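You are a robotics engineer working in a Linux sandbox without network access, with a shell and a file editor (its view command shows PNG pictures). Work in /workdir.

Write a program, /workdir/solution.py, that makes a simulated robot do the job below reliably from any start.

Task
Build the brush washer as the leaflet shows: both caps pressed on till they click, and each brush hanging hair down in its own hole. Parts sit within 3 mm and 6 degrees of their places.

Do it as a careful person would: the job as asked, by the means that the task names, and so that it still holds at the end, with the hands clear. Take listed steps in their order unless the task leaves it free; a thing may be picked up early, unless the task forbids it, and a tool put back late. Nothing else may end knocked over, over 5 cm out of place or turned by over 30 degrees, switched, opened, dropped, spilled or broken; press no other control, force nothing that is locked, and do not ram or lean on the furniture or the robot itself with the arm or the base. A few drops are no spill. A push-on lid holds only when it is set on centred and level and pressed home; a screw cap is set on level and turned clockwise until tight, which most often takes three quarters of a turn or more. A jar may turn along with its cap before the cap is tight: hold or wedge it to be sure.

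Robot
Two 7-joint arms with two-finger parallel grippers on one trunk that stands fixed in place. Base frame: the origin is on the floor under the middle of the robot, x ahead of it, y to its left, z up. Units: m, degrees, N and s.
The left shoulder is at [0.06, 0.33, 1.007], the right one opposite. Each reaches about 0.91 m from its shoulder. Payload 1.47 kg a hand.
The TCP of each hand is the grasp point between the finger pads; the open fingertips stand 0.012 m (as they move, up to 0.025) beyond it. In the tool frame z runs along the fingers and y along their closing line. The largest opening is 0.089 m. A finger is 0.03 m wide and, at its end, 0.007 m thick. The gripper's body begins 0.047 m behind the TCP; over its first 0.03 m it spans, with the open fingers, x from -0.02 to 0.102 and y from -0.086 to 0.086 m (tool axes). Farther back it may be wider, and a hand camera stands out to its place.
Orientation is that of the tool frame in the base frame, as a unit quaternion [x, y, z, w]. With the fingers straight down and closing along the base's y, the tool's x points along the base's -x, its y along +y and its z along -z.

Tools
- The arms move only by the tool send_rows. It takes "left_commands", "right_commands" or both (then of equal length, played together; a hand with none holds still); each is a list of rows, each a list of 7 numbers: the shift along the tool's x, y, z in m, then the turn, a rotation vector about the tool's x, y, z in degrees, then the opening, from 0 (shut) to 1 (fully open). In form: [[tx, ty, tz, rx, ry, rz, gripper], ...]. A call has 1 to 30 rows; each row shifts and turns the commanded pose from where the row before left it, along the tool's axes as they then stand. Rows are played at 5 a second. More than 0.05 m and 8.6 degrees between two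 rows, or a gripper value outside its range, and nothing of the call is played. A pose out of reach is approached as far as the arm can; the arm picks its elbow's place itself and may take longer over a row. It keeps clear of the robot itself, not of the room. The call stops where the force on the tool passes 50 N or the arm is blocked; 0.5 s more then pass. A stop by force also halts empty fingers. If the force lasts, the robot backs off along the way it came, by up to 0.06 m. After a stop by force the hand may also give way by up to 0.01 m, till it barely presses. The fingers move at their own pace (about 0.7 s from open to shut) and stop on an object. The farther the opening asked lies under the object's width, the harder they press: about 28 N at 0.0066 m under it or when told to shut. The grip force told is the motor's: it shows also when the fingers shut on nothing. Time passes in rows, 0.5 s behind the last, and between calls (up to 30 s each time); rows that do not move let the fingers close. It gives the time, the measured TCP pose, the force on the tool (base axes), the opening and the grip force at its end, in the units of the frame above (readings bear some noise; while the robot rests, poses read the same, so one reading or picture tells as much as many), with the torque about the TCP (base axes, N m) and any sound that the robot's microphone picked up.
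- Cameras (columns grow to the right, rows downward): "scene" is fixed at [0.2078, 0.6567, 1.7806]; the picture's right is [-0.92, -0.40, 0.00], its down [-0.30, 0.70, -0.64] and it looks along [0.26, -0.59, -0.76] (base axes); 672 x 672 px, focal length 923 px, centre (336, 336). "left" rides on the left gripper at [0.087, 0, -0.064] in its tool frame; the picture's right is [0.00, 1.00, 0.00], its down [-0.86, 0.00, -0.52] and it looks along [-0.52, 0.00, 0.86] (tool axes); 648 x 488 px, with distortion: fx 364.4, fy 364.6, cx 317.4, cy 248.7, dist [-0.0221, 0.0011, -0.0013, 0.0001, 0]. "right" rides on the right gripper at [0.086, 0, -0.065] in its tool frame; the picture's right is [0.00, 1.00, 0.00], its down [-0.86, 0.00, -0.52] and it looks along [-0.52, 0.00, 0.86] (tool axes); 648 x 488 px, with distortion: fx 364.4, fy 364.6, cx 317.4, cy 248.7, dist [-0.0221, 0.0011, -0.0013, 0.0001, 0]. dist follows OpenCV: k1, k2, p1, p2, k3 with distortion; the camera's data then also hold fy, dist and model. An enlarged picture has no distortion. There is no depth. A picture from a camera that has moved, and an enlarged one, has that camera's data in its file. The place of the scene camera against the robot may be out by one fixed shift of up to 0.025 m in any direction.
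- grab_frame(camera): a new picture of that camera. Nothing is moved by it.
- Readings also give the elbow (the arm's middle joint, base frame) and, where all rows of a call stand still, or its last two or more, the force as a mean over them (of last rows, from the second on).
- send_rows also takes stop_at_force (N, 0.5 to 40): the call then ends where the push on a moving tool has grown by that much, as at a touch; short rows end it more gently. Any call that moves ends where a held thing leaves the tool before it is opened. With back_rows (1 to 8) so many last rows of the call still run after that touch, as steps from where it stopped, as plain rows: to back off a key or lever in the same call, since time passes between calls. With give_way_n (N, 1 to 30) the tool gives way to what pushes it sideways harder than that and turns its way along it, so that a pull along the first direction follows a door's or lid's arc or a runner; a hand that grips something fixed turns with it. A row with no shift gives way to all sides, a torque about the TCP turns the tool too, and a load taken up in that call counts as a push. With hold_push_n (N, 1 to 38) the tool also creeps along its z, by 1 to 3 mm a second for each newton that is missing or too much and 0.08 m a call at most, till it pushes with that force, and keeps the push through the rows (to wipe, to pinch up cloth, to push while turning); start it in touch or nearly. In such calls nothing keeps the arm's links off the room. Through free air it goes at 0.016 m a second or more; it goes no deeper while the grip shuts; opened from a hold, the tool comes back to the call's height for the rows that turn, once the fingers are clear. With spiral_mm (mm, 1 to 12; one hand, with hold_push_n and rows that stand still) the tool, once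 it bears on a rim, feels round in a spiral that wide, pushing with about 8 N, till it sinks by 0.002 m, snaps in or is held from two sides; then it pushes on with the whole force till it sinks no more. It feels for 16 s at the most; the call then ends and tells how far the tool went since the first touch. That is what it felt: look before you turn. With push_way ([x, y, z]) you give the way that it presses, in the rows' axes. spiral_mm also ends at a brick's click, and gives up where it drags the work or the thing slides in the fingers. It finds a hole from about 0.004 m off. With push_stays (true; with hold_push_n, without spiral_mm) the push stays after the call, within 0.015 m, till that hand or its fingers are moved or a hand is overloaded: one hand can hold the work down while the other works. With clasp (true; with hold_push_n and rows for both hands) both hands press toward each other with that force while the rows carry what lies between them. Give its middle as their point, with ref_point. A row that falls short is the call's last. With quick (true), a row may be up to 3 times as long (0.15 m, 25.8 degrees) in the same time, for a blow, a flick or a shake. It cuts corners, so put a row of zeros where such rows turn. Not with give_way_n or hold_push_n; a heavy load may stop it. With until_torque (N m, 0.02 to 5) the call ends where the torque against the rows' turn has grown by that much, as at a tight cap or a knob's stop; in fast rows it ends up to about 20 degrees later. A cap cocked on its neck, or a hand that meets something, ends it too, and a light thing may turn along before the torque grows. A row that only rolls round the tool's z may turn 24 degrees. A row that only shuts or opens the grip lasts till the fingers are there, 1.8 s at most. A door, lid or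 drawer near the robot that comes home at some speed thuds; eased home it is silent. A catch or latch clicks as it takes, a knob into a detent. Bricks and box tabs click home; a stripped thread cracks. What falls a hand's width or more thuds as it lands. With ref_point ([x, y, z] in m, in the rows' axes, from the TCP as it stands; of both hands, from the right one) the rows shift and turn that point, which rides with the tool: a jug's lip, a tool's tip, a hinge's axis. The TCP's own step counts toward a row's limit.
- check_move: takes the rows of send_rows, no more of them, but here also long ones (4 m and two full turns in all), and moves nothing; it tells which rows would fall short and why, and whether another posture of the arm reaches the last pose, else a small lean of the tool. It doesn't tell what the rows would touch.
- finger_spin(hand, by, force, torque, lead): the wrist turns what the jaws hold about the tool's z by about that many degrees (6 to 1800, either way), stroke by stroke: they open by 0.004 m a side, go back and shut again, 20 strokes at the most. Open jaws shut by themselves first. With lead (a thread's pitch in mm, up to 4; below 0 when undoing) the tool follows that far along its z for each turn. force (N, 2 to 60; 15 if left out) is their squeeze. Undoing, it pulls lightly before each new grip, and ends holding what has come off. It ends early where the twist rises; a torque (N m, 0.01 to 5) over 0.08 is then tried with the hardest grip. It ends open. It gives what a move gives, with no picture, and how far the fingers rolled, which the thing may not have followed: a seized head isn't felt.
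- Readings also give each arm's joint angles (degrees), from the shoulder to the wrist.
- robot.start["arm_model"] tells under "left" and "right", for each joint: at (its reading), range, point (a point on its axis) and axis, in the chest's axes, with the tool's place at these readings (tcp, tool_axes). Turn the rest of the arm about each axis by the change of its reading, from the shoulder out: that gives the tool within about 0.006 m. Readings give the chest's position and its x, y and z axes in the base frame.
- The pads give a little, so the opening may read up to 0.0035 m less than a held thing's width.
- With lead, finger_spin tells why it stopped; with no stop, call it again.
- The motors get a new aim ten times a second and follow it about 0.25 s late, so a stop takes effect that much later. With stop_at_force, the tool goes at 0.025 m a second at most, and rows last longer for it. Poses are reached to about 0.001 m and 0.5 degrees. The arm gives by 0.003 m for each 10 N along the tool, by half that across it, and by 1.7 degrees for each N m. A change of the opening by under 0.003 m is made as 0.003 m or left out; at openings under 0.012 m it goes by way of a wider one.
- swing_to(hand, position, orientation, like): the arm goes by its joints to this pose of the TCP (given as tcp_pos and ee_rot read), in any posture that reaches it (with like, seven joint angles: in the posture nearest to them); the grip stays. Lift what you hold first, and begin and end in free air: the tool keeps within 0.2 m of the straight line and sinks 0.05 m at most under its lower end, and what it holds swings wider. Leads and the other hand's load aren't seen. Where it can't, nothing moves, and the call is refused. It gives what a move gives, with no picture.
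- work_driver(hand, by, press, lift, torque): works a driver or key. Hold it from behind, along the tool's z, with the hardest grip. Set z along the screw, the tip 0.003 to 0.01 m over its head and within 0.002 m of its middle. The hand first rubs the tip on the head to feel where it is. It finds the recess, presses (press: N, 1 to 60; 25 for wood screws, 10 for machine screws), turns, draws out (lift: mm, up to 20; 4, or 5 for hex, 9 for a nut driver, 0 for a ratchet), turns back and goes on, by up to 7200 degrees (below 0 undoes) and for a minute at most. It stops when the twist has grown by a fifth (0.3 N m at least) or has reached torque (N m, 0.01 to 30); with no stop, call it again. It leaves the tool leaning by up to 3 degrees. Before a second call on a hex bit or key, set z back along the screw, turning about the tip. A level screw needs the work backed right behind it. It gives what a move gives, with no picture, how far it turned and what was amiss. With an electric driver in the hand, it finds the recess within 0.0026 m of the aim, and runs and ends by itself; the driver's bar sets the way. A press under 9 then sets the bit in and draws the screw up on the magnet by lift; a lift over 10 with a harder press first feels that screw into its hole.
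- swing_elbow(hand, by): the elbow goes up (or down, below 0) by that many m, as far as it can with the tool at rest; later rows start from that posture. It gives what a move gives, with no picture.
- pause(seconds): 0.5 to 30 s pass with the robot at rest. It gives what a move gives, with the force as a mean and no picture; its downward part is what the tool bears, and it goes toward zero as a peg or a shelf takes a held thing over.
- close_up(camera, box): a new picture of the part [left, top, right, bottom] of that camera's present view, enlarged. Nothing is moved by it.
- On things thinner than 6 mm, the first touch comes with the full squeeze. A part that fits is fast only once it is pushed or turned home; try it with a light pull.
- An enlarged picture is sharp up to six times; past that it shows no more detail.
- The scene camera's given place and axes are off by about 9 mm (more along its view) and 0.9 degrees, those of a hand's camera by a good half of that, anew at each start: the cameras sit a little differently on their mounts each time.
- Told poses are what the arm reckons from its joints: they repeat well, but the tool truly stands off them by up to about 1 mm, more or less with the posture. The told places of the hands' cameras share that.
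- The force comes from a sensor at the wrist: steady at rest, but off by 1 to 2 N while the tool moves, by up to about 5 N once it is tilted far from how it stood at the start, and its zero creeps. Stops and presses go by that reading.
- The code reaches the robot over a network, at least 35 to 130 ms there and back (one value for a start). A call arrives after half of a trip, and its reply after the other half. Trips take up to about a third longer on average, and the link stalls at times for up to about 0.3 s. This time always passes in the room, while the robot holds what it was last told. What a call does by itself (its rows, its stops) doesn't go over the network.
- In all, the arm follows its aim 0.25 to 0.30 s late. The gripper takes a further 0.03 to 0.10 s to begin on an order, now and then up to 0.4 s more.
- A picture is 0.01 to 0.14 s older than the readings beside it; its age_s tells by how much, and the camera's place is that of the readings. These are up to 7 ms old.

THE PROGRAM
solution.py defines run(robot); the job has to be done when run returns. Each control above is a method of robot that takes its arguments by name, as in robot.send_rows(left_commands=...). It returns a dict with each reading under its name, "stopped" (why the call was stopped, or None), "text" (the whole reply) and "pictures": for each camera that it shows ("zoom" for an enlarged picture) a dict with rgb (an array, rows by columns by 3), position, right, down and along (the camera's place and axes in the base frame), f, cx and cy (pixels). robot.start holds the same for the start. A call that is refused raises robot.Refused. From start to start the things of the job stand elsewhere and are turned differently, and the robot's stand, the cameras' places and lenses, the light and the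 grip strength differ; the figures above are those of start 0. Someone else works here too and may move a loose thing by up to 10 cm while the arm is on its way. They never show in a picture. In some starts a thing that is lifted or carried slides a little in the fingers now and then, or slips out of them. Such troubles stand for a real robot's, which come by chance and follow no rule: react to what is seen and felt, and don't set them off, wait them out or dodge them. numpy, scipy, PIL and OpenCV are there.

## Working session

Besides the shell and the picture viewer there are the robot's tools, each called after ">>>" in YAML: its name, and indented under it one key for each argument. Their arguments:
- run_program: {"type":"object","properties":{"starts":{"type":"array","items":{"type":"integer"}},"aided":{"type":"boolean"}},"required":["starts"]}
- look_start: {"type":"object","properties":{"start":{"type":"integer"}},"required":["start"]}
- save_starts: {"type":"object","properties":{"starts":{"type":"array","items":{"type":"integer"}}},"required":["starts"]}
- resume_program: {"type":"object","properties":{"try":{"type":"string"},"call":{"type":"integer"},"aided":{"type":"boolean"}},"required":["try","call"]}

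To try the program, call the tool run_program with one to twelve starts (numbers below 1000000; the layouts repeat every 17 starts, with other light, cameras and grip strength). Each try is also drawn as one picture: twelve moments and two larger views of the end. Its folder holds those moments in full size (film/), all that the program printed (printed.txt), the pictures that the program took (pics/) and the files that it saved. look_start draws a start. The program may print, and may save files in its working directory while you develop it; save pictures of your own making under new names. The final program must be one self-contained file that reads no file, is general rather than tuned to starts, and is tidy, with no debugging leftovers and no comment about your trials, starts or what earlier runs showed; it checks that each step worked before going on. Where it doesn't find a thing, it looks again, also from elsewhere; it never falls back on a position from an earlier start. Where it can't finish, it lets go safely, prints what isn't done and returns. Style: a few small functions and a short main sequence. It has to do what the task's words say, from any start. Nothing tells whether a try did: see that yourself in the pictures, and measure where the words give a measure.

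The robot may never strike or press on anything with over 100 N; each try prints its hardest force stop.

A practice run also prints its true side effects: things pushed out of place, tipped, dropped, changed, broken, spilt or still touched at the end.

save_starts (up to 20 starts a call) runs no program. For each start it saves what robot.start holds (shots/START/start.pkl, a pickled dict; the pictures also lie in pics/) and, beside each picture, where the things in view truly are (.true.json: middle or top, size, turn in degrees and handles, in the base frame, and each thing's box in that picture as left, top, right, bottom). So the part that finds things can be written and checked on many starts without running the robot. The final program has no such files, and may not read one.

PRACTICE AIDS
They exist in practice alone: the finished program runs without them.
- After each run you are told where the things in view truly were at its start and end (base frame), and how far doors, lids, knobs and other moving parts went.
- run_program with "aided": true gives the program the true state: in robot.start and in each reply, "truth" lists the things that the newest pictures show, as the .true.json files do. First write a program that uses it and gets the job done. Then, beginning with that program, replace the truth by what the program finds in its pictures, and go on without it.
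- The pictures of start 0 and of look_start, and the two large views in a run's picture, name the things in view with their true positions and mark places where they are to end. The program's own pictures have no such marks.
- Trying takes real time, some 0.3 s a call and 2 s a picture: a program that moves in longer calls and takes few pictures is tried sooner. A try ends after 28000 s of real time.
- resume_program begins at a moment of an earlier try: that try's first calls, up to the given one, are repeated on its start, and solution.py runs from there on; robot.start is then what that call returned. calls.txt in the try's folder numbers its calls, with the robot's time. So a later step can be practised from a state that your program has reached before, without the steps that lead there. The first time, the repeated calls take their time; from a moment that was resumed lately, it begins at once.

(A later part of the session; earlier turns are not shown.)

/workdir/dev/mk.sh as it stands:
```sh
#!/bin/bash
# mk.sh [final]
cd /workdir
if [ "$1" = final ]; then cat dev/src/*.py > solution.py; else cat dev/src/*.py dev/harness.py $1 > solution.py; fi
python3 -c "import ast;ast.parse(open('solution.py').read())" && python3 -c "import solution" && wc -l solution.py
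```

```bash
cd /workdir; cat dev/src/a_geo.py dev/src/b_parts.py
```

```text
"""Builds the brush washer: pot, sieve, posts, rail, caps and brushes, in the leaflet's order.

Every part is a small solid model. Its pose is found by fitting the model's edges to pictures of the
hand cameras: where it lies, how it sits in the fingers, and where it has to go.
"""
from contextlib import suppress
from dataclasses import dataclass, field, replace
from functools import cached_property, lru_cache
from itertools import pairwise, product
from operator import itemgetter

import cv2
import numpy as np
from scipy.optimize import least_squares
from scipy.spatial.transform import Rotation

MM = 0.001
UP = np.array([0.0, 0.0, 1.0])
TABLE = 0.76


# ---------------------------------------------------------------- poses (4 x 4, metres, degrees)

def pose(place=(0, 0, 0), axes=np.eye(3)):
    result = np.eye(4)
    result[:3, :3], result[:3, 3] = axes, place
    return result


def turn(*vector):
    return Rotation.from_rotvec(vector, degrees=True).as_matrix()


def angles(axes):
    return Rotation.from_matrix(axes[:3, :3]).as_rotvec(degrees=True)


def put(frame, points):
    return np.asarray(points) @ frame[:3, :3].T + frame[:3, 3]


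def moved(frame, shift=(0, 0, 0), rotation=(0, 0, 0), pivot=None):
    """The frame turned about a pivot and then shifted, both along the base's axes."""
    pivot = frame[:3, 3] if pivot is None else pivot
    return pose(pivot + shift, turn(*rotation)) @ pose(-pivot) @ frame


def raised(frame, height):
    return moved(frame, height * UP)


def between(start, end, pace, degrees=8):
    """Poses from start to end, at most so many metres and degrees apart."""
    shift, rotation = end[:3, 3] - start[:3, 3], angles(end @ inverse(start))
    count = int(max(length(shift) / pace, length(rotation) / degrees)) + 1
    return [moved(start, share * shift, share * rotation) for share in np.linspace(0, 1, count + 1)]


def leaning(heading, tilt):
    """Tool axes: fingers down and tilted toward the heading, the camera on the upper side."""
    return turn(0, 0, heading) @ turn(180, 0, 0) @ turn(0, tilt, 0)


def bearing(vector):
    return np.degrees(np.arctan2(vector[1], vector[0]))


def unit(vectors):
    return vectors / (np.linalg.norm(vectors, axis=-1, keepdims=True) + 1e-12)


inverse = np.linalg.inv
length = np.linalg.norm


# ---------------------------------------------------------------- solid models (given in mm)

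def drum(z0, z1, r0, r1=None, x=0, y=0):
    return x, y, z0, z1, r0, r0 if r1 is None else r1, 0, 0


def slab(z0, z1, half_x, half_y, x=0, y=0, corner=0):
    return x, y, z0, z1, corner, corner, half_x - corner, half_y - corner


def lathe(*profile, x=0, y=0):
    """Drums along a profile of (height, radius) pairs."""
    return [drum(a[0], b[0], a[1], b[1], x, y) for a, b in zip(profile, profile[1:]) if b[0] > a[0]]


def rim(block, share, spacing):
    """Points and tangents round a block, at a share of its height."""
    x, y, z0, z1, r0, r1, half_x, half_y = block
    radius, parts = r0 + share * (r1 - r0), []
    for quarter in range(4):
        axes = turn(0, 0, 90 * quarter)[:2, :2]
        a, b = (half_x, half_y) if quarter % 2 == 0 else (half_y, half_x)
        side = spread(2 * b, spacing) * 2 * b - b
        arc = spread(radius * np.pi / 2, spacing) * np.pi / 2
        out = np.column_stack([np.cos(np.r_[0 * side, arc]), np.sin(np.r_[0 * side, arc])])
        centre = np.column_stack([np.full(len(out), a), np.r_[side, b + 0 * arc]])
        parts.append(np.hstack([(centre + radius * out) @ axes.T + (x, y), out[:, ::-1] * (-1, 1) @ axes.T]))
    flat = np.vstack(parts)
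    return np.insert(flat, (2, 4), (z0 + share * (z1 - z0), 0), axis=1)


def flanks(block, eye, spacing):
    """Points and tangents on the two lines where a drum's side turns away from the eye."""
    x, y, z0, z1, r0, r1, half_x, half_y = block
    away = np.hypot(eye[0] - x, eye[1] - y)
    radius = r0 + (r1 - r0) * (eye[2] - z0) / (z1 - z0)
    lines = [np.empty((0, 6))]
    for sign in (1, -1) if half_x == half_y == 0 and abs(radius) < away else ():
        angle = np.arctan2(eye[1] - y, eye[0] - x) + sign * np.arccos(radius / away)
        low, high = (np.array([x + r * np.cos(angle), y + r * np.sin(angle), z]) for r, z in ((r0, z0), (r1, z1)))
        along, sight = high - low, unit(eye - low)
        points = low + spread(length(np.cross(along, sight)), spacing)[:, None] * along
        lines.append(np.hstack([points, np.broadcast_to(unit(along), points.shape)]))
    return np.vstack(lines)


def spread(size, spacing):
    count = int(round(size / spacing))
    return (np.arange(count) + 0.5) / max(count, 1)


class Shape:
    """Drums and slabs, with others cut out of them; hollows are holes that show no clear edges."""

    def __init__(self, solids, holes=(), hollows=()):
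        self.blocks = np.array([*solids, *holes, *hollows], float) * MM
        self.solids, self.drawn = len(solids), len(solids) + len(holes)

    def distance(self, points):
        """About the distance to the surface, below zero inside."""
        x, y, z0, z1, r0, r1, half_x, half_y = self.blocks.T.astype(np.float32)
        px, py, pz = np.moveaxis(np.asarray(points, np.float32)[..., None], -2, 0)
        u, v = abs(px - x) - half_x, abs(py - y) - half_y
        flat = np.hypot(np.maximum(u, 0), np.maximum(v, 0)) + np.minimum(np.maximum(u, v), 0)
        radius = r0 + (r1 - r0) * np.clip((pz - z0) / (z1 - z0), 0, 1)
        each = np.maximum(flat - radius, np.maximum(z0 - pz, pz - z1))
        return np.maximum(each[..., :self.solids].min(-1), -each[..., self.solids:].min(-1, initial=1))

    @cached_property
    def points(self):
        """Points all over the solids' sides."""
        return np.vstack([rim(block, share, 6 * MM)[:, :3] for block in self.blocks[:self.solids]
                          for share in np.linspace(0, 1, int((block[3] - block[2]) / (8 * MM)) + 2)])

    def edges(self, eye, spacing):
        """Points and tangents of all creases and of the outline seen from the eye."""
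        rims = np.vstack([rim(block, share, spacing) for block in self.blocks[:self.drawn] for share in (0, 1)])
        rims = rims[np.unique(rims[:, :3].round(5), axis=0, return_index=True)[1]]
        round_it = np.radians(np.arange(7.5, 360, 15))[:, None, None]
        probes = rims[:, :3] + 0.2 * MM * (np.sin(round_it) * UP + np.cos(round_it) * np.cross(rims[:, 3:], UP))
        bend = abs((self.distance(probes) < 0).mean(0) - 0.5)
        sight = 0.3 * MM * unit(eye - rims[:, :3])
        grazed = self.distance([rims[:, :3] + sight, rims[:, :3] - sight]).min(0) > 0
        rims = rims[((bend > 0.1) | grazed) & (bend < 0.45)]
        lines = np.vstack([rims, *(flanks(block, eye, spacing) for block in self.blocks)])
        lines = lines[abs(self.distance(lines[:, :3])) < 0.1 * MM]
        return lines[:, :3], lines[:, 3:]


@dataclass(eq=False)
class Body:
    shape: Shape
    pose: np.ndarray = None

    def distance(self, points):
        return self.shape.distance(put(inverse(self.pose), points))

    @property
    def points(self):
        return put(self.pose, self.shape.points)

    @property
    def middle(self):
        return put(self.pose, (self.shape.points.min(0) + self.shape.points.max(0)) / 2)


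def gaps(movers, others):
    """The small distances between the movers on one side and the table and the others on the other."""
    found = []
    for mover in movers:
        mine = mover.points
        found.append(mine[:, 2] - TABLE)
        for other in others:
            theirs = other.points
            for body, own, points in ((other, theirs, mine), (mover, mine, theirs)):
                near = ((points > own.min(0) - 0.03) & (points < own.max(0) + 0.03)).all(1)
                found.append(body.distance(points[near]))
    return np.concatenate(found)


# ---------------------------------------------------------------- the parts (mm; origin at the foot, z up)

def both(make, apart=95):
    return [block for side in (-1, 1) for block in make(apart * side)]


BASE = Shape([slab(4.4, 10.4, 119.9, 67.9, corner=3), drum(12, 17.5, 33.7, y=-30), slab(12, 18, 74.8, 20.9, y=36),
              *both(lambda x: [drum(12, 27.3, 12.35, x=x, y=36)])],
             [drum(12, 17.5, 30.3, y=-30), slab(12, 18, 72.1, 18.2, y=36),
              *both(lambda x: [drum(12, 27.3, 5.2, x=x, y=36)])])
TRAY = Shape([slab(14.5, 16, 120, 100, corner=20.5)], hollows=[slab(14.5, 16, 116.6, 96.6, corner=17.1)])
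POT = Shape(lathe((0, 27.5), (1.5, 29), (56, 29)), lathe((4, 26), (55, 26), (56, 27.5)))
SIEVE = Shape([drum(10, 12, 24.3), drum(12, 59, 2), *lathe((59, 7.9), (72, 7.9), (74, 6))],
              [drum(10, 12, 2.8, x=13.5 * np.cos(a), y=13.5 * np.sin(a)) for a in np.arange(6) * np.pi / 3])
POST = Shape(lathe((0, 3.5), (1.5, 5), (14, 5), (14, 7), (138.5, 7), (139, 6.6), (139, 4), (157.5, 4), (159, 2.5)))
RAIL = Shape([slab(0, 10, 108, 15)],
             [drum(0, 10, 7.12, x=x) for x in (-48, 0, 48)] + both(lambda x: [drum(0, 10, 4.63, x=x)]))
CAP = Shape(lathe((0, 10), (13, 10), (16, 7)), lathe((0, 5.25), (1, 4.25), (13, 4.25)))
BRUSH = Shape(lathe((0, 0.4), (10, 3.2), (19, 4.4), (26, 3.9), (26, 4.2), (59, 5), (59, 5.3), (66, 5.9), (110, 5.9),
                    (110, 10.3), (115, 10.3), (115, 5.9), (160, 5.9), (171, 4.4), (172.8, 3.3), (173.7, 1.8), (174, 0)))
CAMERA = Shape([slab(-92, -55, 18, 16, x=88), slab(-125, -80, 20, 6, x=55)])
ALL_ROUND = range(0, 360, 4)


@lru_cache
def hand_shape(opening):
    """Fingers and gripper body in the tool's frame."""
    half = opening / MM / 2
    tip = np.sqrt(55 ** 2 - (half - 9) ** 2) - 30
    finger = ((-45, 0, 15, 0, 7), (-50, -10, 10, 7, 13), (-58, -40, 12, 2, 20), (-85, -55, 8, 10, 42))
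    return Shape([slab(tip + z0, tip + z1, half_x, (y1 - y0) / 2, y=side * (half + (y0 + y1) / 2))
                  for z0, z1, half_x, y0, y1 in finger for side in (-1, 1)]
                 + [slab(-75, -43, 24, 52), slab(-145, -75, 38, 52), slab(-117, -76, 11, 16, x=-46),
                    drum(-185, -145, 50), drum(-290, -185, 70)])


def rest(height=0, lean=0, yaws=(0,)):
    """A way to lie on a floor, and the yaws at which that looks different."""
    return pose(height * MM * UP, turn(0, lean, 0)), yaws


def grip(tilt, own, tool):
    """The pose in the tool's frame of a part whose own point lies at the tool's point."""
    return pose(np.array(tool) * MM, leaning(0, tilt).T) @ pose(-np.array(own) * MM)


def spins(step):
    return [pose(axes=turn(0, 0, angle)) for angle in range(0, 360, step)]


def seat(x, y, z):
    return pose(np.array([x, y, z]) * MM)


@dataclass(eq=False)
class Thing(Body):
    name: str = ""
    colour: tuple = ()
    painted: tuple = ()         # own points that show this colour
    rests: tuple = ()           # as it is laid out, and then as it may end after a fall
    seat: np.ndarray = field(default_factory=pose)  # its place in the base's frame
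    built: bool = False
    fallen: bool = False

    @property
    def spots(self):
        return put(self.pose, np.array(self.painted) * MM)


@dataclass(eq=False)
class Part(Thing):
    width: float = 0            # between the shut fingers
    opening: float = 0          # of the fingers on the way to it and away
    grips: tuple = ()
    symmetry: tuple = ()        # turns that leave it the same
    rolls: tuple = (pose(),)    # what the shutting fingers may do to it
    on: tuple = ()              # the things that take it
    stroke: float = 0           # from first meeting them to its place
    mouths: tuple = ((0, 0, 0),)  # own points that meet them
    neck: tuple = (0, 0, 0)     # own point that is centred in them at the end
    origin: np.ndarray = None   # where it was taken from
    blocked: tuple = ()         # grips in which the fingers did not get down to it
    mishaps: int = 0


def kit():
    """The base, the trays, and the parts in the order in which the leaflet puts them on."""
    base = Thing(BASE, name="base", colour=(65, 73, 79), rests=[rest(yaws=ALL_ROUND)],
                 painted=[(0, 0, 12), *product((-100, 100), (-50, 10), (12,))])
    trays = [Thing(TRAY, name="tray", colour=(128, 131, 130), rests=[rest(yaws=range(0, 180, 3))],
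                   painted=[(0, 0, 4), *product((-95, 30, 95), (-80, 0, 88), (4,))]) for _ in range(2)]
    pot = Part(POT, name="pot", colour=(115, 115, 117), painted=[(0, 0, 30), *product((-20, 20), (-20, 20), (54,))],
               rests=[rest(), rest(29, 90, ALL_ROUND)], symmetry=spins(15), width=0.058, opening=0.085,
               grips=[grip(31, (0, 0, 44), (0, 0, 0)), grip(82, (0, 0, 42), (0, 0, 4))],
               seat=seat(0, -30, 12), on=[base], stroke=0.006)
    sieve = Part(SIEVE, name="sieve", colour=(48, 48, 50), painted=[(0, 0, 68)],
                 rests=[rest(yaws=range(0, 60, 15)),
                        *(rest(*way, ALL_ROUND) for way in ((26.6, 105.3), (37, 116), (13, 94), (12, 31)))],
                 symmetry=spins(60), width=0.016, opening=0.034,
                 grips=[grip(31, (0, 0, 66), (0, 0, 12)), grip(85, (0, 0, 66), (0, 0, 22))],
                 seat=seat(0, -30, 16), on=[pot], stroke=0.052)
    posts = [Part(POST, name="post", colour=(105, 105, 105), painted=[(0, 0, z) for z in (130, 90, 50)],
                  rests=[rest(2), rest(7, 90, ALL_ROUND)], symmetry=spins(15), width=0.014, opening=0.034,
                  grips=[grip(tilt, (0, 0, own), (0, 0, z)) for tilt, own, z in (
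                      (33, 119, 10), (46, 119, 10), (60, 119, 10), (80, 119, 22), (80, 80, 22), (70, 119, 24),
                      (87, 55, 20))],
                  seat=seat(x, 36, 14), on=[base], stroke=0.014) for x in (95, -95)]
    rail = Part(RAIL, name="rail", colour=(142, 112, 78), painted=[(x, 0, 10) for x in (24, -24, 72, -72)],
                rests=[rest(yaws=range(0, 180, 3))], symmetry=spins(180), width=0.03, opening=0.04,
                grips=[grip(tilt, (x, 0, 2), (-14, 0, 24.4))
                       for tilt, x in ((20, 20), (20, -48), (32, 20), (32, -48), (10, -72), (32, 72))],
                rolls=[pose(abs(roll) * 0.26 * MM * UP, turn(roll, 0, 0)) for roll in (0, -6, 6)],
                seat=seat(0, 36, 153), on=posts, stroke=0.02, mouths=[(0.095, 0, 0), (-0.095, 0, 0)])
    caps = [Part(CAP, name="cap", colour=(42, 42, 43), painted=[(0, 0, 10), *product((-5, 5), (-5, 5), (10,))],
                 rests=[rest(), rest(10, 90, ALL_ROUND)], symmetry=spins(15), width=0.02, opening=0.036,
                 grips=[grip(tilt, (0, 0, 5.5), (-12, 0, 22)) for tilt in (45, 33, 80)],
                 seat=post.seat @ seat(0, 0, 149), on=[post], stroke=0.01) for post in posts]
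    colours = {"orange": (146, 68, 29), "teal": (32, 86, 86), "pink": (145, 68, 95)}
    brushes = [Part(BRUSH, name=f"{name} brush", colour=colours[name], painted=[(0, 0, z) for z in (100, 75, 130, 160)],
                    rests=[rest(height, lean, ALL_ROUND) for height, lean in ((14, 90), (3.2, 86.3), (21.5, 95.6))],
                    symmetry=spins(10), width=0.012, opening=0.03,
                    grips=[grip(tilt, (0, 0, 134), (0, 0, z)) for tilt, z in ((75, 16), (80, 21))],
                    seat=seat(x, 36, 53), on=[rail], stroke=0.11, neck=(0, 0, 0.105))
               for name, x in zip(colours, (-48, 0, 48))]
    return base, trays, [pot, sieve, *posts, rail, *caps, *brushes]
```

```bash
cd /workdir; cat dev/src/c_see.py dev/src/d_arm.py
```

```text
# ---------------------------------------------------------------- seeing

COMPASS = np.radians(np.arange(0, 180, 15))


class Lens:
    """Where a camera is, and how it maps points to a picture's pixels."""

    def __init__(self, picture, camera):
        self.camera, self.focal = camera, picture["f"]
        self.centre, self.size = np.array([picture["cx"], picture["cy"]]), np.array(picture["rgb"].shape[1::-1])

    @property
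    def eye(self):
        return self.camera[:3, 3]

    def depth(self, points):
        return (points - self.eye) @ self.camera[:3, 2]

    def pixels(self, points):
        local = (points - self.eye) @ self.camera[:3, :3]
        return local[..., :2] / np.maximum(local[..., 2:], 0.01) * self.focal + self.centre

    def shows(self, points, border=4):
        pixels = self.pixels(points)
        return ((pixels > border) & (pixels < self.size - border)).all(-1)


class View(Lens):
    """An undistorted picture, prepared for finding edges and colours."""

    def __init__(self, picture, camera):
        super().__init__(picture, camera)
        self.shade = np.log(cv2.GaussianBlur(picture["rgb"].astype(np.float32), (0, 0), 0.8) + 10)
        self.faint = 3 * np.median(length(np.diff(self.shade, axis=1), axis=2)) + 0.01
        down, right = np.gradient(self.shade, axis=(0, 1))
        grain = ((right + 1j * down) ** 2).sum(2)
        grain /= abs(grain) + self.faint ** 2
        self.grain = cv2.GaussianBlur(np.dstack([grain.real, grain.imag]), (0, 0), 1.2)

    def read(self, layer, points, shifts=np.zeros((1, 3))):
        """A layer's values at the points (columns) under each shift (rows); zero outside the picture."""
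        if not len(shifts) or not len(points):
            return np.zeros((len(shifts), len(points), *layer.shape[2:]))
        if len(shifts) > 30000:
            return np.vstack([self.read(layer, points, half) for half in np.array_split(shifts, 2)])
        x, y, z = (np.float32((points - self.eye) @ axis) + np.float32(shifts @ axis)[:, None]
                   for axis in self.camera[:3, :3].T)
        scale = float(self.focal) / np.maximum(z, 0.01)
        return cv2.remap(layer, x * scale + float(self.centre[0]), y * scale + float(self.centre[1]), cv2.INTER_LINEAR)

    def likeness(self, colour, gloss):
        """How well each pixel matches the colour, which may be brighter or darker by about e to the gloss."""
        shade = np.log(np.float32(colour) + 10)
        light = (self.shade - shade).mean(2)
        tint = length(self.shade - shade - light[..., None], axis=2)
        return np.exp(-(light / gloss) ** 4 - (tint / (0.2 + 0.3 * shade.std())) ** 4)

    def sample(self, pixels):
        grid = pixels.astype(np.float32).reshape(len(pixels), -1, 2)
        found = cv2.remap(self.shade, grid, None, cv2.INTER_LINEAR, borderMode=cv2.BORDER_REPLICATE)
        return found.reshape(*pixels.shape[:-1], 3)


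def in_sight(points, lens, bodies):
    """Which points are in the picture and hidden by none of the bodies."""
    seen, ways, far = lens.shows(points), unit(lens.eye - points), length(lens.eye - points, axis=1)
    for body in bodies:
        rays, gone = np.flatnonzero(seen), np.full(len(points), 0.6 * MM)
        for least in np.geomspace(0.2 * MM, 0.01, 40):
            free = body.distance(points[rays] + ways[rays] * gone[rays, None])
            seen[rays] = free > -0.12 * MM
            gone[rays] += np.maximum(free, least)
            rays = rays[seen[rays] & (gone[rays] < far[rays])]
            if not len(rays):
                break
    return seen


def outline(body, view, others, spacing=7):
    """The body's edge points and tangents that the view shows, so many pixels apart, in its own frame."""
    step = spacing * length(body.points - view.eye, axis=1).min() / view.focal
    points, tangents = body.shape.edges(put(inverse(body.pose), view.eye), step)
    keep = in_sight(put(body.pose, points), view, [body, *others])
    return points[keep], tangents[keep]


def match(view, points, tangents, reach):
    """For each edge point: its normal across the line of sight, the gap (m) to the picture's edge, a weight."""
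    pixels = view.pixels(points)
    along = unit(view.pixels(points + tangents * 1e-4) - pixels)
    across = along[:, ::-1] * (1, -1)
    steps = np.arange(-np.ceil(reach) - 2, np.ceil(reach) + 3)
    grid = (pixels[:, None, None] + across[:, None, None] * steps[:, None, None]
            + along[:, None, None] * np.arange(-2, 3)[:, None])
    profile = view.sample(grid).mean(2)
    slope = length(profile[:, 2:] - profile[:, :-2], axis=2) / 2
    before, here, after, steps = slope[:, :-2], slope[:, 1:-1], slope[:, 2:], steps[2:-2]
    strength = np.where((here >= before) & (here > after), here ** 2 / (here ** 2 + view.faint ** 2), 0)
    offsets = steps + 0.5 * (after - before) / np.maximum(2 * here - before - after, 1e-6)
    merit = strength * np.exp(-2 * np.minimum(offsets / reach, 3) ** 2)
    best = np.arange(len(points)), merit.argmax(1)
    normals = unit(np.cross(tangents, points - view.eye))
    pixels_per_metre = ((view.pixels(points + normals * 1e-4) - pixels) * across).sum(1) / 1e-4
    return normals, np.clip(offsets[best], -reach - 1, reach + 1) / pixels_per_metre, merit[best]


def fit(body, view, others, slack, pivot=None, reaches=(5, 4, 3, 3, 2, 2)):
    """Shifts and turns the body (slack: mm and degrees along the base's axes) onto the picture's edges.

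    Returns the share of its edges that the picture then shows, in the direction where that is least."""
    slack = np.r_[np.array(slack[:3]) * MM, np.radians(slack[3:])] + 1e-7
    anchor = np.zeros(3) if pivot is None else put(inverse(body.pose), pivot)
    own_points, own_tangents = outline(body, view, others)
    if len(own_points) < 12:
        return 0
    total = np.zeros(6)
    for reach in reaches:
        points, pivot = put(body.pose, own_points), put(body.pose, anchor)
        normals, gaps, weights = match(view, points, own_tangents @ body.pose[:3, :3].T, reach)
        rows = np.hstack([normals, np.cross(points - pivot, normals)])
        noise = np.hypot(0.5 * view.depth(points) / view.focal, 0.1 * MM)
        weighted = rows.T * weights / noise ** 2 * 30 / len(points)
        step = np.linalg.solve(weighted @ rows + np.diag(slack ** -2), weighted @ gaps - total / slack ** 2)
        body.pose, total = moved(body.pose, step[:3], np.degrees(step[3:]), pivot), total + step
    shares = (normals @ view.camera[:3, :2] @ [np.cos(COMPASS), np.sin(COMPASS)]) ** 4 + 1e-6
    return (weights @ shares / shares.sum(0)).min()


def grid(view, point, reach, pitch, axes=np.eye(3)):
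    """Shifts in the plane of the first two axes, so many pixels apart."""
    step = pitch * view.depth(point) / view.focal
    steps = np.arange(-(reach // step), reach // step + 1) * step
    return np.stack(np.meshgrid(steps, steps), -1).reshape(-1, 2) @ axes[:, :2].T


def scan(thing, view, others, frames, shifts, paint=None):
    """Scores the thing in each frame (rows) under each shift (columns)."""
    points, tangents = (values[::len(values) // 120 + 1] for values in outline(thing, view, others))
    scores = np.zeros((len(frames), len(shifts)))
    for score, frame in zip(scores, frames):
        score[:] = 1 if paint is None else view.read(paint, replace(thing, pose=frame).spots, shifts).mean(1)
        score[score < 0.6] = 0
        u, v = unit(view.pixels(put(frame, points + tangents * 1e-4)) - view.pixels(put(frame, points))).T
        grain = view.read(view.grain, put(frame, points), shifts[score > 0])
        score[score > 0] *= np.tensordot(grain, np.float32([v * v - u * u, -2 * u * v]).T) / max(len(u), 1)
    return scores


def peak(scores):
    return np.unravel_index(scores.argmax(), scores.shape)


@dataclass
class Play:
    """How a thing may differ from its guessed pose: what is tried, and the slack of the fit."""
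    slack: tuple
    turns: tuple
    lifts: tuple = (0,)


YAWS = [(0, 0, angle) for angle in (0, -1.5, 1.5, -3, 3)]
RESTING = Play((5, 5, 0, 0, 0, 5), YAWS)
STANDING = Play((5, 5, 0, 2, 2, 0), list(product((0, -2, 2), (0, -2, 2), (0,))))
LEANING = Play((0.4, 0.4, 0.3, 2, 2, 0), YAWS[:1])
FREE = Play((8, 8, 8, 1.5, 1.5, 3), YAWS, range(-24, 25, 4))
HELD = Play((4, 0.7, 3, 0.5, 5, 0.5), [(0, angle, 0) for angle in (0, -2, 2, -4, 4, -7, 7)], (0, -3, 3, -6, 6))


def snap(thing, view, others, reach, play):
    """Moves a thing to where it fits the picture best. Returns it at that pose, and how well it fits."""
    pivot, plane = (10 * MM * UP, view.camera[:3, :3]) if play is HELD else (thing.spots[0], np.eye(3))
    shifts = grid(view, thing.spots[0], reach, 2.5, plane)
    frames = [moved(thing.pose, 0, turned, pivot) for turned in play.turns]
    row, best = peak(scan(thing, view, others, frames, shifts) * (1 - 0.1 * length(shifts, axis=1) / reach))
    frame, pivot = moved(frames[row], shifts[best]), pivot + shifts[best]
    if play is LEANING:
        frame, pivot = moved(thing.pose, 0, np.degrees(np.cross(UP, shifts[best]) / 0.15)), thing.pose[:3, 3]
    thing = replace(thing, pose=frame)
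    return thing, fit(thing, view, others, play.slack, pivot)


def locate(thing, view, others, reach=12 * MM, play=None):
    """Finds a thing near its pose. Returns it at the new pose, and how well it fits."""
    if play is None:
        play = RESTING if thing.shape is not POST or thing.pose[2, 2] < 0.9 else LEANING if thing.built else STANDING
    guesses = [replace(thing, pose=raised(thing.pose, lift * MM)) for lift in play.lifts]
    trials = [snap(guess, view, others, reach, play) for guess in guesses]
    best = np.argmax([score * (1 - 0.01 * abs(lift)) for (_, score), lift in zip(trials, play.lifts)])
    return max(snap(trials[best][0], view, others, 5 * MM, play), trials[best], key=lambda trial: trial[1])


def fit_all(thing, views, slack):
    """Fits a thing to views from several sides, each with what hides it. Returns it at that pose, and the score."""
    thing = replace(thing)
    scores = [fit(thing, view, others, slack, thing.middle) for view, others in views * 3]
    return thing, np.mean(scores[-len(views):])


def triangulate(thing, views):
    """The same for a thing that may lie askew on top of others."""
    across = unit(thing.pose[:3, 1] * (1, 1, 0))
    turns = np.array(list(product(range(-16, 17, 8), range(-24, 25, 3), (-2.5, 0, 2.5))))
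    frames = [moved(thing.pose, 0, turned, thing.middle) for turned in turns @ [np.cross(across, UP), across, UP]]
    shifts = np.array(list(product(range(-14, 15, 2), range(-14, 15, 2), range(-12, 37, 3)))) * MM
    scores = sum(scan(thing, view, others, frames, shifts) for view, others in views)
    row, best = peak(scores * (1 - 0.004 * length(turns, axis=1))[:, None])
    return fit_all(replace(thing, pose=moved(frames[row], shifts[best])), views, (2, 2, 2, 2, 2, 2))


def search(thing, view, others, middle, floor):
    """Looks for a resting thing round a point of the table. Returns the likely finds, the best first."""
    finds, paint = [], view.likeness(thing.colour, 1.2 if thing.fallen else 0.6)
    for frame, yaws in thing.rests if thing.fallen else thing.rests[:1]:
        offset = middle - replace(thing, pose=frame).spots[0]
        trial = replace(thing, pose=moved(frame, (*offset[:2], TABLE + 3 * MM)))
        pivot = trial.spots[0]
        shifts = grid(view, pivot, 0.2, 2)
        shifts = shifts[(length(shifts, axis=1) < 0.2) & (view.read(paint, pivot[None], shifts)[:, 0] > 0.5)]
        frames = [moved(trial.pose, 0, (0, 0, yaw), pivot) for yaw in yaws]
        scores = scan(trial, view, [], frames, shifts, paint)
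        for _ in range(8 if len(shifts) else 0):
            row, best = peak(scores)
            lift = floor(pivot + shifts[best]) - TABLE - 3 * MM
            guess = replace(thing, pose=moved(frames[row], shifts[best] + lift * UP))
            if in_sight(guess.spots, view, others).mean() > 0.5:
                finds.append(locate(guess, view, others, reach=5 * MM))
            scores[:, length(shifts - shifts[best], axis=1) < 0.015] = 0
    return [find for find, score in sorted(finds, key=lambda find: -find[1]) if score > 0.2][:10]


# ---------------------------------------------------------------- an arm

WIDE = 0.0888
SQUEEZE = 0.004
REACH = 0.645
ABOVE_ALL = TABLE + 0.27
HOME_JOINTS = [-126.3, 73.8, 137.7, 137.3, -55.3, 77.9, 24.9]


class Mishap(Exception):
    """A step that did not work."""


def camera_pose(picture):
    axes = np.column_stack([picture["right"], picture["down"], picture["along"]])
    return pose(picture["position"], Rotation.from_matrix(axes).as_matrix())


class Arm:
    def __init__(self, robot, side):
        self.robot, self.side, self.reading = robot, side, robot.start
        sign = 1 if side == "left" else -1
        self.shoulder = np.array(robot.start["chest position"]) + (0.06, 0.33 * sign, 0)
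        self.home = pose(self.shoulder + (0.36, 0.12 * sign, 0.093), leaning(0, 31))
        self.sample = robot.start["pictures"][side]
        self.mount, self.mount_error = inverse(self.tool) @ camera_pose(self.sample), np.eye(4)
        self.opening, self.load, self.clicked = WIDE, None, False

    def sense(self, name):
        return np.array(self.reading[f"{self.side}_{name}"])

    @property
    def tool(self):
        return pose(self.sense("tcp_pos"), Rotation.from_quat(self.sense("ee_rot")).as_matrix())

    def bodies(self, tool):
        """The hand and what it holds, with the tool at this pose."""
        if self.load is None:
            return [Body(hand_shape(self.opening), tool)]
        return [Body(hand_shape(self.load.width), tool), replace(self.load, pose=tool @ self.load.pose)]

    def room(self, tool, things):
        """How far the hand and its load are from the things, with the tool at this pose."""
        return gaps([*self.bodies(tool), Body(CAMERA, tool)], things).min()

    def stretch(self, tool):
        """How far the arm has to reach for this pose."""
        wrist = (put(tool, (0, 0, -0.247)) - self.shoulder) @ tool[:3, :3]
        return np.hypot(wrist[2], length(wrist[:2]) - 0.076)

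    def strain(self, tool):
        """How awkward this pose is for the arm."""
        easy = leaning(bearing(tool[:3, 3] - self.shoulder), 0)
        twist = np.degrees(np.arccos(np.clip(tool[:3, 1] @ easy[:, 1], -1, 1)))
        return (max(self.stretch(tool) - 0.59, 0) / 0.015) ** 2 + (twist / 40) ** 2 + (tool[2, 1] / 0.04) ** 2

    def drawn_in(self, tool):
        """The pose, moved toward the shoulder till it is well within reach."""
        while self.stretch(tool) > REACH - 0.01:
            tool = moved(tool, 0.004 * unit((self.shoulder - tool[:3, 3]) * (1, 1, 0.3)))
        return tool

    def rows(self, poses):
        steps = [inverse(a) @ b for a, b in pairwise(poses)]
        return [[*step[:3, 3].tolist(), *angles(step).tolist(), self.opening / WIDE] for step in steps]

    def can_pass(self, *stops):
        reply = self.robot.check_move(**{f"{self.side}_commands": self.rows([self.tool, *stops])})
        return not any("fall short" in key for key in reply)

    def send(self, rows, **options):
        """Plays the rows. Returns whether they ran to their end."""
        for first in range(0, len(rows), 30):
            self.reading = self.robot.send_rows(**{f"{self.side}_commands": rows[first:first + 30]}, **options)
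            self.clicked |= "snap" in self.reading["text"] or "click" in self.reading["text"]
            if self.load and self.sense("grip_width") < self.load.width - SQUEEZE:
                lost, self.load = self.load, None
                lost.pose, lost.fallen, lost.opening = self.tool @ lost.pose, True, lost.width + 0.008
                raise Mishap(f"the {lost.name} slipped out of the fingers")
            if self.reading["stopped"]:
                return False
        return True

    def go(self, *stops, pace=0.04):
        """Goes through the poses; on a long way down toward the table, slowly and ready to stop at a touch."""
        poses = [self.tool] + [step for leg in pairwise([self.tool, *stops]) for step in between(*leg, pace)[1:]]
        guard = {"stop_at_force": 12} if stops[-1][2, 3] < min(self.tool[2, 3] - 0.016, ABOVE_ALL) else {}
        if not self.send(self.rows(poses), **guard):
            raise Mishap(f"the {self.side} arm was stopped: {self.reading['stopped']}")

    def lift(self, height, pace=0.04):
        goal = raised(self.tool, height)
        self.go(self.drawn_in(goal) if height > 0.04 else goal, pace=pace)

    def toward(self, tool, point):
        """The present pose, shifted so that a point of the load, or else the TCP, is where that pose has it."""
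        point = put(self.load.pose, point) if self.load else np.zeros(3)
        return moved(self.tool, put(tool, point) - put(self.tool, point))

    def sink(self, tool, steps, point=(0, 0, 0)):
        """Comes down to a pose in short steps (mm), each of which takes out the sideways error."""
        for step in steps:
            self.go(self.toward(raised(tool, step * MM), point))

    def feel(self, tool, point=(0, 0, 0), force=4):
        """Goes toward a pose till the hand meets something. Returns whether it got there."""
        return self.send(self.rows(between(self.tool, self.toward(tool, point), 0.005)), stop_at_force=force)

    def set_fingers(self, opening):
        self.opening = opening
        self.send(self.rows([self.tool] * 2))

    def swing(self, joints):
        model = self.robot.start["arm_model"][self.side]
        tool = pose(model["tcp"], np.transpose(model["tool_axes"]))
        for angle, at, point, axis in reversed(list(zip(joints, model["at"], model["point"], model["axis"]))):
            tool = moved(tool, 0, (angle - at) * unit(np.array(axis)), np.array(point))
        place, axes = tool[:3, 3] + self.robot.start["chest position"], Rotation.from_matrix(tool[:3, :3])
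        self.reading = self.robot.swing_to(hand=self.side, position=place.tolist(), like=joints.tolist(),
                                           orientation=axes.as_quat().tolist())

    def unwind(self):
        """Brings the joints to the posture from which every move begins, in stages if need be."""
        for stages in (1, 3):
            if abs(self.sense("joint angles") - HOME_JOINTS).max() > 15:
                with suppress(self.robot.Refused):
                    for joints in np.linspace(self.sense("joint angles"), HOME_JOINTS, stages + 1)[1:]:
                        self.swing(joints)

    def over(self, point, distance, heading=0, tilt=31):
        """The tool pose from which the camera looks at a point."""
        axes = leaning(bearing(point - self.shoulder) + heading, tilt)
        return self.drawn_in(pose(point - axes @ put(self.mount, distance * UP), axes))

    def lens(self, tool):
        return Lens(self.sample, tool @ self.mount @ self.mount_error)

    def vantage(self, tool, points, things):
        """The free pose nearest to this one from which the camera sees the points past the hand and its load."""
        shifts = np.array(list(product(np.linspace(-0.2, 0, 11), np.linspace(-0.2, 0.2, 21), (0, 0.04))))
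        for shift in sorted(shifts, key=lambda shift: length(shift * (2, 1, 1))):
            trial = moved(tool, shift)
            lens = self.lens(trial)
            if (self.stretch(trial) < REACH - 0.01 and lens.shows(points, 60).all()
                    and in_sight(points, lens, self.bodies(trial)).all() and self.room(trial, things) > 0.008):
                return trial
        raise Mishap(f"the {self.side} camera has no clear view")

    def look(self, points=None, margin=0.02):
        """A new picture: the whole view, or enlarged round some points."""
        self.reading = self.robot.pause(seconds=0.5)
        lens = self.lens(self.tool)
        middle = half = lens.size / 2
        if points is not None:
            pixels = np.clip(lens.pixels(points), 0, lens.size)
            scale = lens.focal / max(lens.depth(points).mean(), 0.03)
            wanted = np.maximum(np.ptp(pixels, axis=0) / 2 + margin * scale, 0.04 * scale)
            half = half * np.clip((wanted / half).max(), 0.2, 1)
            middle = np.clip((pixels.min(0) + pixels.max(0)) / 2, half, lens.size - half)
        box = np.r_[middle - half, middle + half].round().astype(int).tolist()
        picture = self.robot.close_up(camera=self.side, box=box)["pictures"]["zoom"]
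        return View(picture, camera_pose(picture) @ self.mount_error)
```

```bash
cd /workdir; cat dev/harness.py; cat dev/res.py; cat dev/chk.py; cat dev/drop.py; ls runs/051_start196 | head -100
```

```text
# ======== dev harness
import time as _t, traceback as _tb, pickle as _pk, os as _os
np.set_printoptions(precision=1, suppress=True, linewidth=220)
_S = dict(n=0, truth=None, t0=_t.time(), clock=0)
_NM = {'base': 'washer base', 'pot': 'rinsing pot', 'sieve': 'pot sieve', 'post': 'washer post', 'cap': 'post cap', 'rail': 'brush rail'}
def LOG(*a):
    with open('log2.txt', 'a') as f: print(f"[{_S['n']} {_S['clock']:.0f}s]", *a, file=f)
class _Robot:
    def __init__(s, r): s.r = r; s.start = r.start; s.Refused = r.Refused
    def __getattr__(s, name):
        def call(**kw):
            try: r = getattr(s.r, name)(**kw)
            except s.Refused as e: LOG('REFUSED', name, str(e)[:150]); raise
            _S['n'] += 1; _S['clock'] = r.get('clock', _S['clock'])
            if r.get('truth'): _S['truth'] = r['truth']
            extra = [l for l in r['text'].split('\n') if not l.startswith(("left_", "right_", "chest", "clock", "truth")) and 'joints allow' not in l and l.strip()]
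            if name in ('send_rows', 'swing_to'):
                h = kw.get('hand') or ('left' if 'left_commands' in kw else 'right')
                LOG('   ', name[:4], h[0], len(kw.get(h + '_commands', [])), np.array(r[h + '_tcp_pos']) * 1e3, 'F', r[h + '_force'], 'w', round(r[h + '_grip_width'] * 1e3, 1), round(r[h + '_finger_force']), 'q', np.round(r[h + '_joint angles']).astype(int).tolist() if len(kw.get(h + '_commands', [0] * 9)) > 6 else '', *[e[:200] for e in extra])
            elif name == 'check_move': LOG('    check', r['text'][:200])
            return r
        return call
def _err(thing):
    if not _S['truth']: return ''
    h = {'base': 28, 'pot': 56, 'sieve': 74, 'post': 159, 'cap': 16, 'rail': 10, 'tray': 18}.get(thing.name, 174)
    c = put(thing.pose, (0, 0, h * MM / 2)); T = [t for t in _S['truth'] if t['name'].endswith(_NM.get(thing.name, thing.name))]
    if not T: return ''
    t = min(T, key=lambda t: length(t['centre'] - c)); return f"err {(c - t['centre']) * 1e3} tilt {t['tilt']}"
_view0 = View.__init__
def _vinit(s, picture, camera): _view0(s, picture, camera); s.rgb = picture['rgb']; s.picture = picture
View.__init__ = _vinit
_locate0, _search0 = locate, search
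def _draw(view, b, others, name):
    im = view.rgb.astype(np.float32); im = (255 * (im / max(np.percentile(im, 98), 1)).clip(0, 1) ** .7).astype(np.uint8)
    P, T = outline(b, view, others)
    if len(P):
        P = put(b.pose, P); n, g, w = match(view, P, T @ b.pose[:3, :3].T, 2)
        for p, k in zip(view.pixels(P), w): cv2.circle(im, tuple((p * 16).astype(int).tolist()), 18, (int(255 * (1 - k)), int(255 * k), 0), -1, cv2.LINE_AA, 4)
    cv2.putText(im, name, (5, 20), 0, .7, (255, 255, 0), 2); cv2.imwrite('v' + name.replace(' ', '_') + '.jpg', im[..., ::-1])
def _lite(b): return dict(blocks=b.shape.blocks, solids=b.shape.solids, pose=b.pose.copy(), name=getattr(b, 'name', 'hand'))
def locate(thing, view, others, *a, **k):
    found, score = _locate0(thing, view, others, *a, **k); reach = a[0] if a else .012; a = a[1:]
    if not _S.get('quiet'):
        d = (put(found.pose, (0, 0, 0)) - put(thing.pose, (0, 0, 0))) * 1e3
        LOG('  held' if (a and a[0] is HELD) else '  see', thing.name, f'{score:.2f}', 'at', found.pose[:3, 3] * 1e3, 'moved', d, angles(found.pose @ inverse(thing.pose)), _err(replace(found, pose=_S['tool'] @ found.pose) if (a and a[0] is HELD) else found))
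        _draw(view, found, others, f"{_S['n']:03d} {thing.name}")
        with open('fits.pkl', 'ab') as f: _pk.dump(dict(n=_S['n'], pic=dict(view.picture, rgb=cv2.imencode('.png', view.rgb)[1]), camera=view.camera, thing=_lite(thing), found=found.pose, score=score, truth=_S['truth'], tool=_S['tool'], others=[_lite(o) for o in others], play='HELD' if a and a[0] is HELD else 'FREE' if a and a[0] is FREE else None, reach=reach, built=getattr(thing, 'built', False)), f)
    return found, score
def search(thing, *a):
    _S['quiet'] = True; t = _t.time(); r = _search0(thing, *a); _S['quiet'] = False
    LOG('  search', thing.name, f'{_t.time() - t:.1f}s', *[f.pose[:3, 3] * 1e3 for f in r]); return r
_look0 = Arm.look
def _look(s, *a): v = _look0(s, *a); _S['tool'] = s.tool; return v
Arm.look = _look
_plan0 = plan
def plan(bench, part, *a):
    t = _t.time(); r = _plan0(bench, part, *a); arm, grip, take = r[:3]
    A, B = part.pose @ take @ inverse(grip), bench.place(part) @ inverse(grip)
    LOG('PLAN', part.name, arm.side, 'grip', [i for i, g in enumerate(part.grips) if g is grip], *[f'head {bearing(T[:3, 1]) + 90:.0f} roll {T[2, 1]:.2f} ext {arm.stretch(T):.3f} crowd {crowding(bench, part, T):.1f};' for T in (A, B)], f'{_t.time() - t:.1f}s'); return r
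_cal0 = calibrate
def calibrate(bench, arm, *a):
    f, ok = _cal0(bench, arm, *a)
    if ok: _S['yaws'] = _S.get('yaws', []) + [bearing(f.pose[:, 0])]; _S['yaw'] = turn(0, 0, np.mean(_S['yaws']))
    LOG('CAL', f'yaw {bearing(f.pose[:, 0]):.2f}', *((arm.mount_error[:3, 3] * 1e3, angles(arm.mount_error).round(2).tolist(), _err(f), 'res', round(abs(_S['ls'].fun).max(), 1)) if ok else ['failed', _S['ls'].fun if 'ls' in _S else ''])); return f, ok
_ls0 = least_squares
def least_squares(*a): _S['ls'] = _ls0(*a); return _S['ls']
def _minit(s, *a): Exception.__init__(s, *a); LOG('MISHAP', *a)
Mishap.__init__ = _minit
_asm0, _survey0, _RESUME = build, survey, None
def build(bench, part, *a):
    if _RESUME and part.built: return
    _pk.dump(dict(things=[(t.pose, getattr(t, 'seat', None), getattr(t, 'built', None)) for t in (bench.base, *bench.trays, *bench.parts)], arms=[(a.mount, a.mount_error) for a in bench.arms]), open(f"state{_S['n']}.pkl", 'wb'))
    LOG('=====', part.name); return _asm0(bench, part, *a)
def survey(bench):
    if not _RESUME: return _survey0(bench)
    for t, (p, s, b) in zip((bench.base, *bench.trays, *bench.parts), _RESUME['things']): t.pose, t.seat, t.built = p, s, b
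    for a, (m, e) in zip(bench.arms, _RESUME['arms']): a.mount, a.mount_error = m, e
_str0, _ins0 = straighten, inspect
def _final(bench, label):
    r = bench.arms[0].robot.grab_frame(camera='scene'); T = r.get('truth'); out = []
    if not T: return
    t = next(t for t in T if t['name'] == 'washer base'); B = bench.base.pose.copy(); B[:2, 3] = t['centre'][:2]; B[:3, :3] = _S.get('yaw', B[:3, :3])
    for p in bench.parts:
        c = put(B @ p.seat, (0, 0, {'pot': 56, 'sieve': 74, 'post': 159, 'cap': 16, 'rail': 10}.get(p.name, 174) * MM / 2)); C = [t for t in T if t['name'].endswith(_NM.get(p.name, p.name))]
        out.append(p.name[:3] + (f"{min(length(t['centre'] - c) for t in C) * 1e3:.1f}" if C else '?'))
    LOG('FINAL', label, *out)
def straighten(bench):
    _pk.dump(dict(things=[(t.pose, t.seat, t.built) for t in (bench.base, *bench.trays, *bench.parts)], arms=[(a.mount, a.mount_error) for a in bench.arms]), open(f"state{_S['n']}.pkl", 'wb'))
    _final(bench, 'before'); _str0(bench); _final(bench, 'after ')
_lean0 = leans
def leans(bench, arm, rail, caps):
    R = _lean0(bench, arm, rail, caps); T = _S['truth'] or []; b = [t for t in T if t['name'] == 'washer base']; c = [t for t in T if t['name'] == 'post cap']
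    LOG('LEAN', arm.side, *[x for r, cap in zip(R, caps) for x in (r[:2] * 1e3, *([(min(c, key=lambda t: length(t['centre'] - cap.pose[:3, 3]))['centre'] - put(pose(b[0]['centre'], _S['yaw']), cap.seat[:3, 3]))[:2] * 1e3] if b and c and 'yaw' in _S else []), '|')]); return R
_van0 = Arm.vantage
def _van(s, tool, *a): r = _van0(s, tool, *a); LOG('VANT', s.load.name, (r - tool)[:3, 3] * 1e3); return r
Arm.vantage = _van
_tri0 = triangulate
def triangulate(thing, views):
    t = _t.time(); f, score = _tri0(thing, views); LOG('TRI', thing.name, f'{score:.2f}', 'at', f.pose[:3, 3] * 1e3, 'axis', f.pose[:3, 2].round(2).tolist(), _err(f), f'{_t.time() - t:.1f}s')
    for i, (v, o) in enumerate(views): _draw(v, f, o, f"{_S['n']:03d} tri{i}")
    with open('tris.pkl', 'ab') as h: _pk.dump(dict(n=_S['n'], thing=_lite(thing), truth=_S['truth'], views=[dict(pic=dict(v.picture, rgb=cv2.imencode('.png', v.rgb)[1]), camera=v.camera, others=[_lite(x) for x in o]) for v, o in views]), h)
    return f, score
_run0 = run
def run(robot):
    if _RESUME:
        robot.start = dict(robot.pause(seconds=.5), arm_model=_RESUME['arm_model'], pictures={h: robot.grab_frame(camera=h)['pictures'][h] for h in ('left', 'right')}); _S['n'] = _RESUME['n'] + 3
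    try: _run0(_Robot(robot))
    except Exception: LOG(_tb.format_exc()); print(_tb.format_exc()[-150:])
    LOG('END real', round(_t.time() - _S['t0']), 'cpu', round(_t.process_time()))
"""res.py RUN STATE [CALL extra.py]"""
import sys,glob,pickle,base64,subprocess
run,n=sys.argv[1],int(sys.argv[2])
d=pickle.load(open(glob.glob(f'/workdir/runs/{run}*/state{n}.pkl')[0],'rb')); d['n']=int(sys.argv[3]) if len(sys.argv)>3 else n
d['arm_model']=pickle.load(open('/workdir/shots/0/start.pkl','rb'))['arm_model']
extra=open(sys.argv[4]).read() if len(sys.argv)>4 else ''
open('/workdir/dev/_res.py','w').write(f"\nimport base64\n_RESUME=_pk.loads(base64.b64decode({base64.b64encode(pickle.dumps(d))!r}))\n"+extra)
subprocess.run(['/workdir/dev/mk.sh','dev/_res.py'])
"""chk.py RUN < lines: start bx by yaw | pot sieve post post rail orange teal pink cap cap (x y in mm, from the reply's end truth)"""
import sys,re,glob,numpy as np
seats=dict(pot=[(0,-30)],sieve=[(0,-30)],post=[(95,36),(-95,36)],rail=[(0,36)],orange=[(-48,36)],teal=[(0,36)],pink=[(48,36)],cap=[(95,36),(-95,36)])
names='pot sieve post post rail orange teal pink cap cap'.split()
for line in sys.stdin:
    v=[float(x) for x in line.replace('|',' ').split()]
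    if not v: continue
    s,b,yaw,P=int(v[0]),np.array(v[1:3]),v[3],np.array(v[4:]).reshape(-1,2)
    logs=glob.glob(f'/workdir/runs/{sys.argv[1]}_start{s}/log2.txt')
    if logs:
        ys=[float(x) for x in re.findall(r'CAL yaw (\S+) \[',open(logs[0]).read())]; m=(np.mean(ys)-yaw+90)%180-90
        yaw+=np.clip(m,-.5,.5)
    a=np.radians(yaw); R=np.array([[np.cos(a),-np.sin(a)],[np.sin(a),np.cos(a)]])
    d=[min(np.linalg.norm(p-b-R@q) for q in seats[n]) for n,p in zip(names,P)]
    print(s,f'worst {max(d):.1f} {names[int(np.argmax(d))]:6}',np.round(d,1).tolist())

# ======== forced drops (practice only)
import random as _rnd
_DROP = {}
_send0 = Arm.send
def _send(s, rows, **o):
    if s.load is not None and s.opening == 0:
        if not _DROP:
            _rnd.seed(int(abs(s.robot.start['left_tcp_pos'][0]) * 1e4) + SEED); _DROP['todo'] = {n: _rnd.choice([1, 1, 1, 1, 2, 3]) for n in _rnd.sample(DROPS, NDROP)}; LOG('DROPPLAN', _DROP['todo'])
        n = s.load.name
        if n in _DROP['todo']:
            _DROP['todo'][n] -= 1
            if _DROP['todo'][n] < 0:
                del _DROP['todo'][n]; k = _rnd.randrange(len(rows)); LOG('DROP', n, k, 'of', len(rows))
                if k: s.robot.send_rows(**{f"{s.side}_commands": rows[:k]})
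                s.robot.send_rows(**{f"{s.side}_commands": [[0] * 6 + [(s.load.width + .004) / WIDE]]})
                rows = [[0] * 7]
    return _send0(s, rows, **o)
Arm.send = _send
DROPS, NDROP, SEED = ['pot', 'sieve', 'post', 'rail', 'cap', 'teal brush'], 2, 3
calls.txt
film
film.png
fits.pkl
log2.txt
pics
printed.txt
solution.py
state156.pkl
state189.pkl
state226.pkl
state260.pkl
state324.pkl
state365.pkl
tris.pkl
v010_base.jpg
v014_base.jpg
v018_base.jpg
v022_base.jpg
v026_base.jpg
v032_tray.jpg
v038_pot.jpg
v040_pot.jpg
v042_pot.jpg
v044_pot.jpg
v046_sieve.jpg
v048_post.jpg
v050_post.jpg
v052_post.jpg
v054_post.jpg
v056_post.jpg
v058_post.jpg
v060_post.jpg
v062_post.jpg
v064_cap.jpg
v066_cap.jpg
v072_post.jpg
v074_post.jpg
v076_post.jpg
v078_post.jpg
v080_post.jpg
v090_base.jpg
v094_base.jpg
v098_base.jpg
v102_base.jpg
v106_base.jpg
v112_tray.jpg
v118_rail.jpg
v120_orange_brush.jpg
v122_orange_brush.jpg
v124_orange_brush.jpg
v126_orange_brush.jpg
v128_orange_brush.jpg
v130_orange_brush.jpg
v132_orange_brush.jpg
v134_teal_brush.jpg
v136_teal_brush.jpg
v138_teal_brush.jpg
v140_teal_brush.jpg
v142_teal_brush.jpg
v144_teal_brush.jpg
v146_teal_brush.jpg
v148_pink_brush.jpg
v150_pink_brush.jpg
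v152_pink_brush.jpg
v154_pink_brush.jpg
v161_pot.jpg
v164_pot.jpg
v173_base.jpg
v175_pot.jpg
v187_base.jpg
v187_pot.jpg
v194_sieve.jpg
v197_sieve.jpg
v206_base.jpg
v206_pot.jpg
v208_sieve.jpg
v224_base.jpg
v224_sieve.jpg
v231_post.jpg
v234_post.jpg
v244_base.jpg
v246_post.jpg
v258_base.jpg
v258_post.jpg
v265_post.jpg
v275_post.jpg
v277_post.jpg
v279_post.jpg
v281_post.jpg
v283_post.jpg
v285_post.jpg
v287_post.jpg
v289_post.jpg
v296_post.jpg
v299_post.jpg
v308_base.jpg
v310_post.jpg
v322_base.jpg
v322_post.jpg
```

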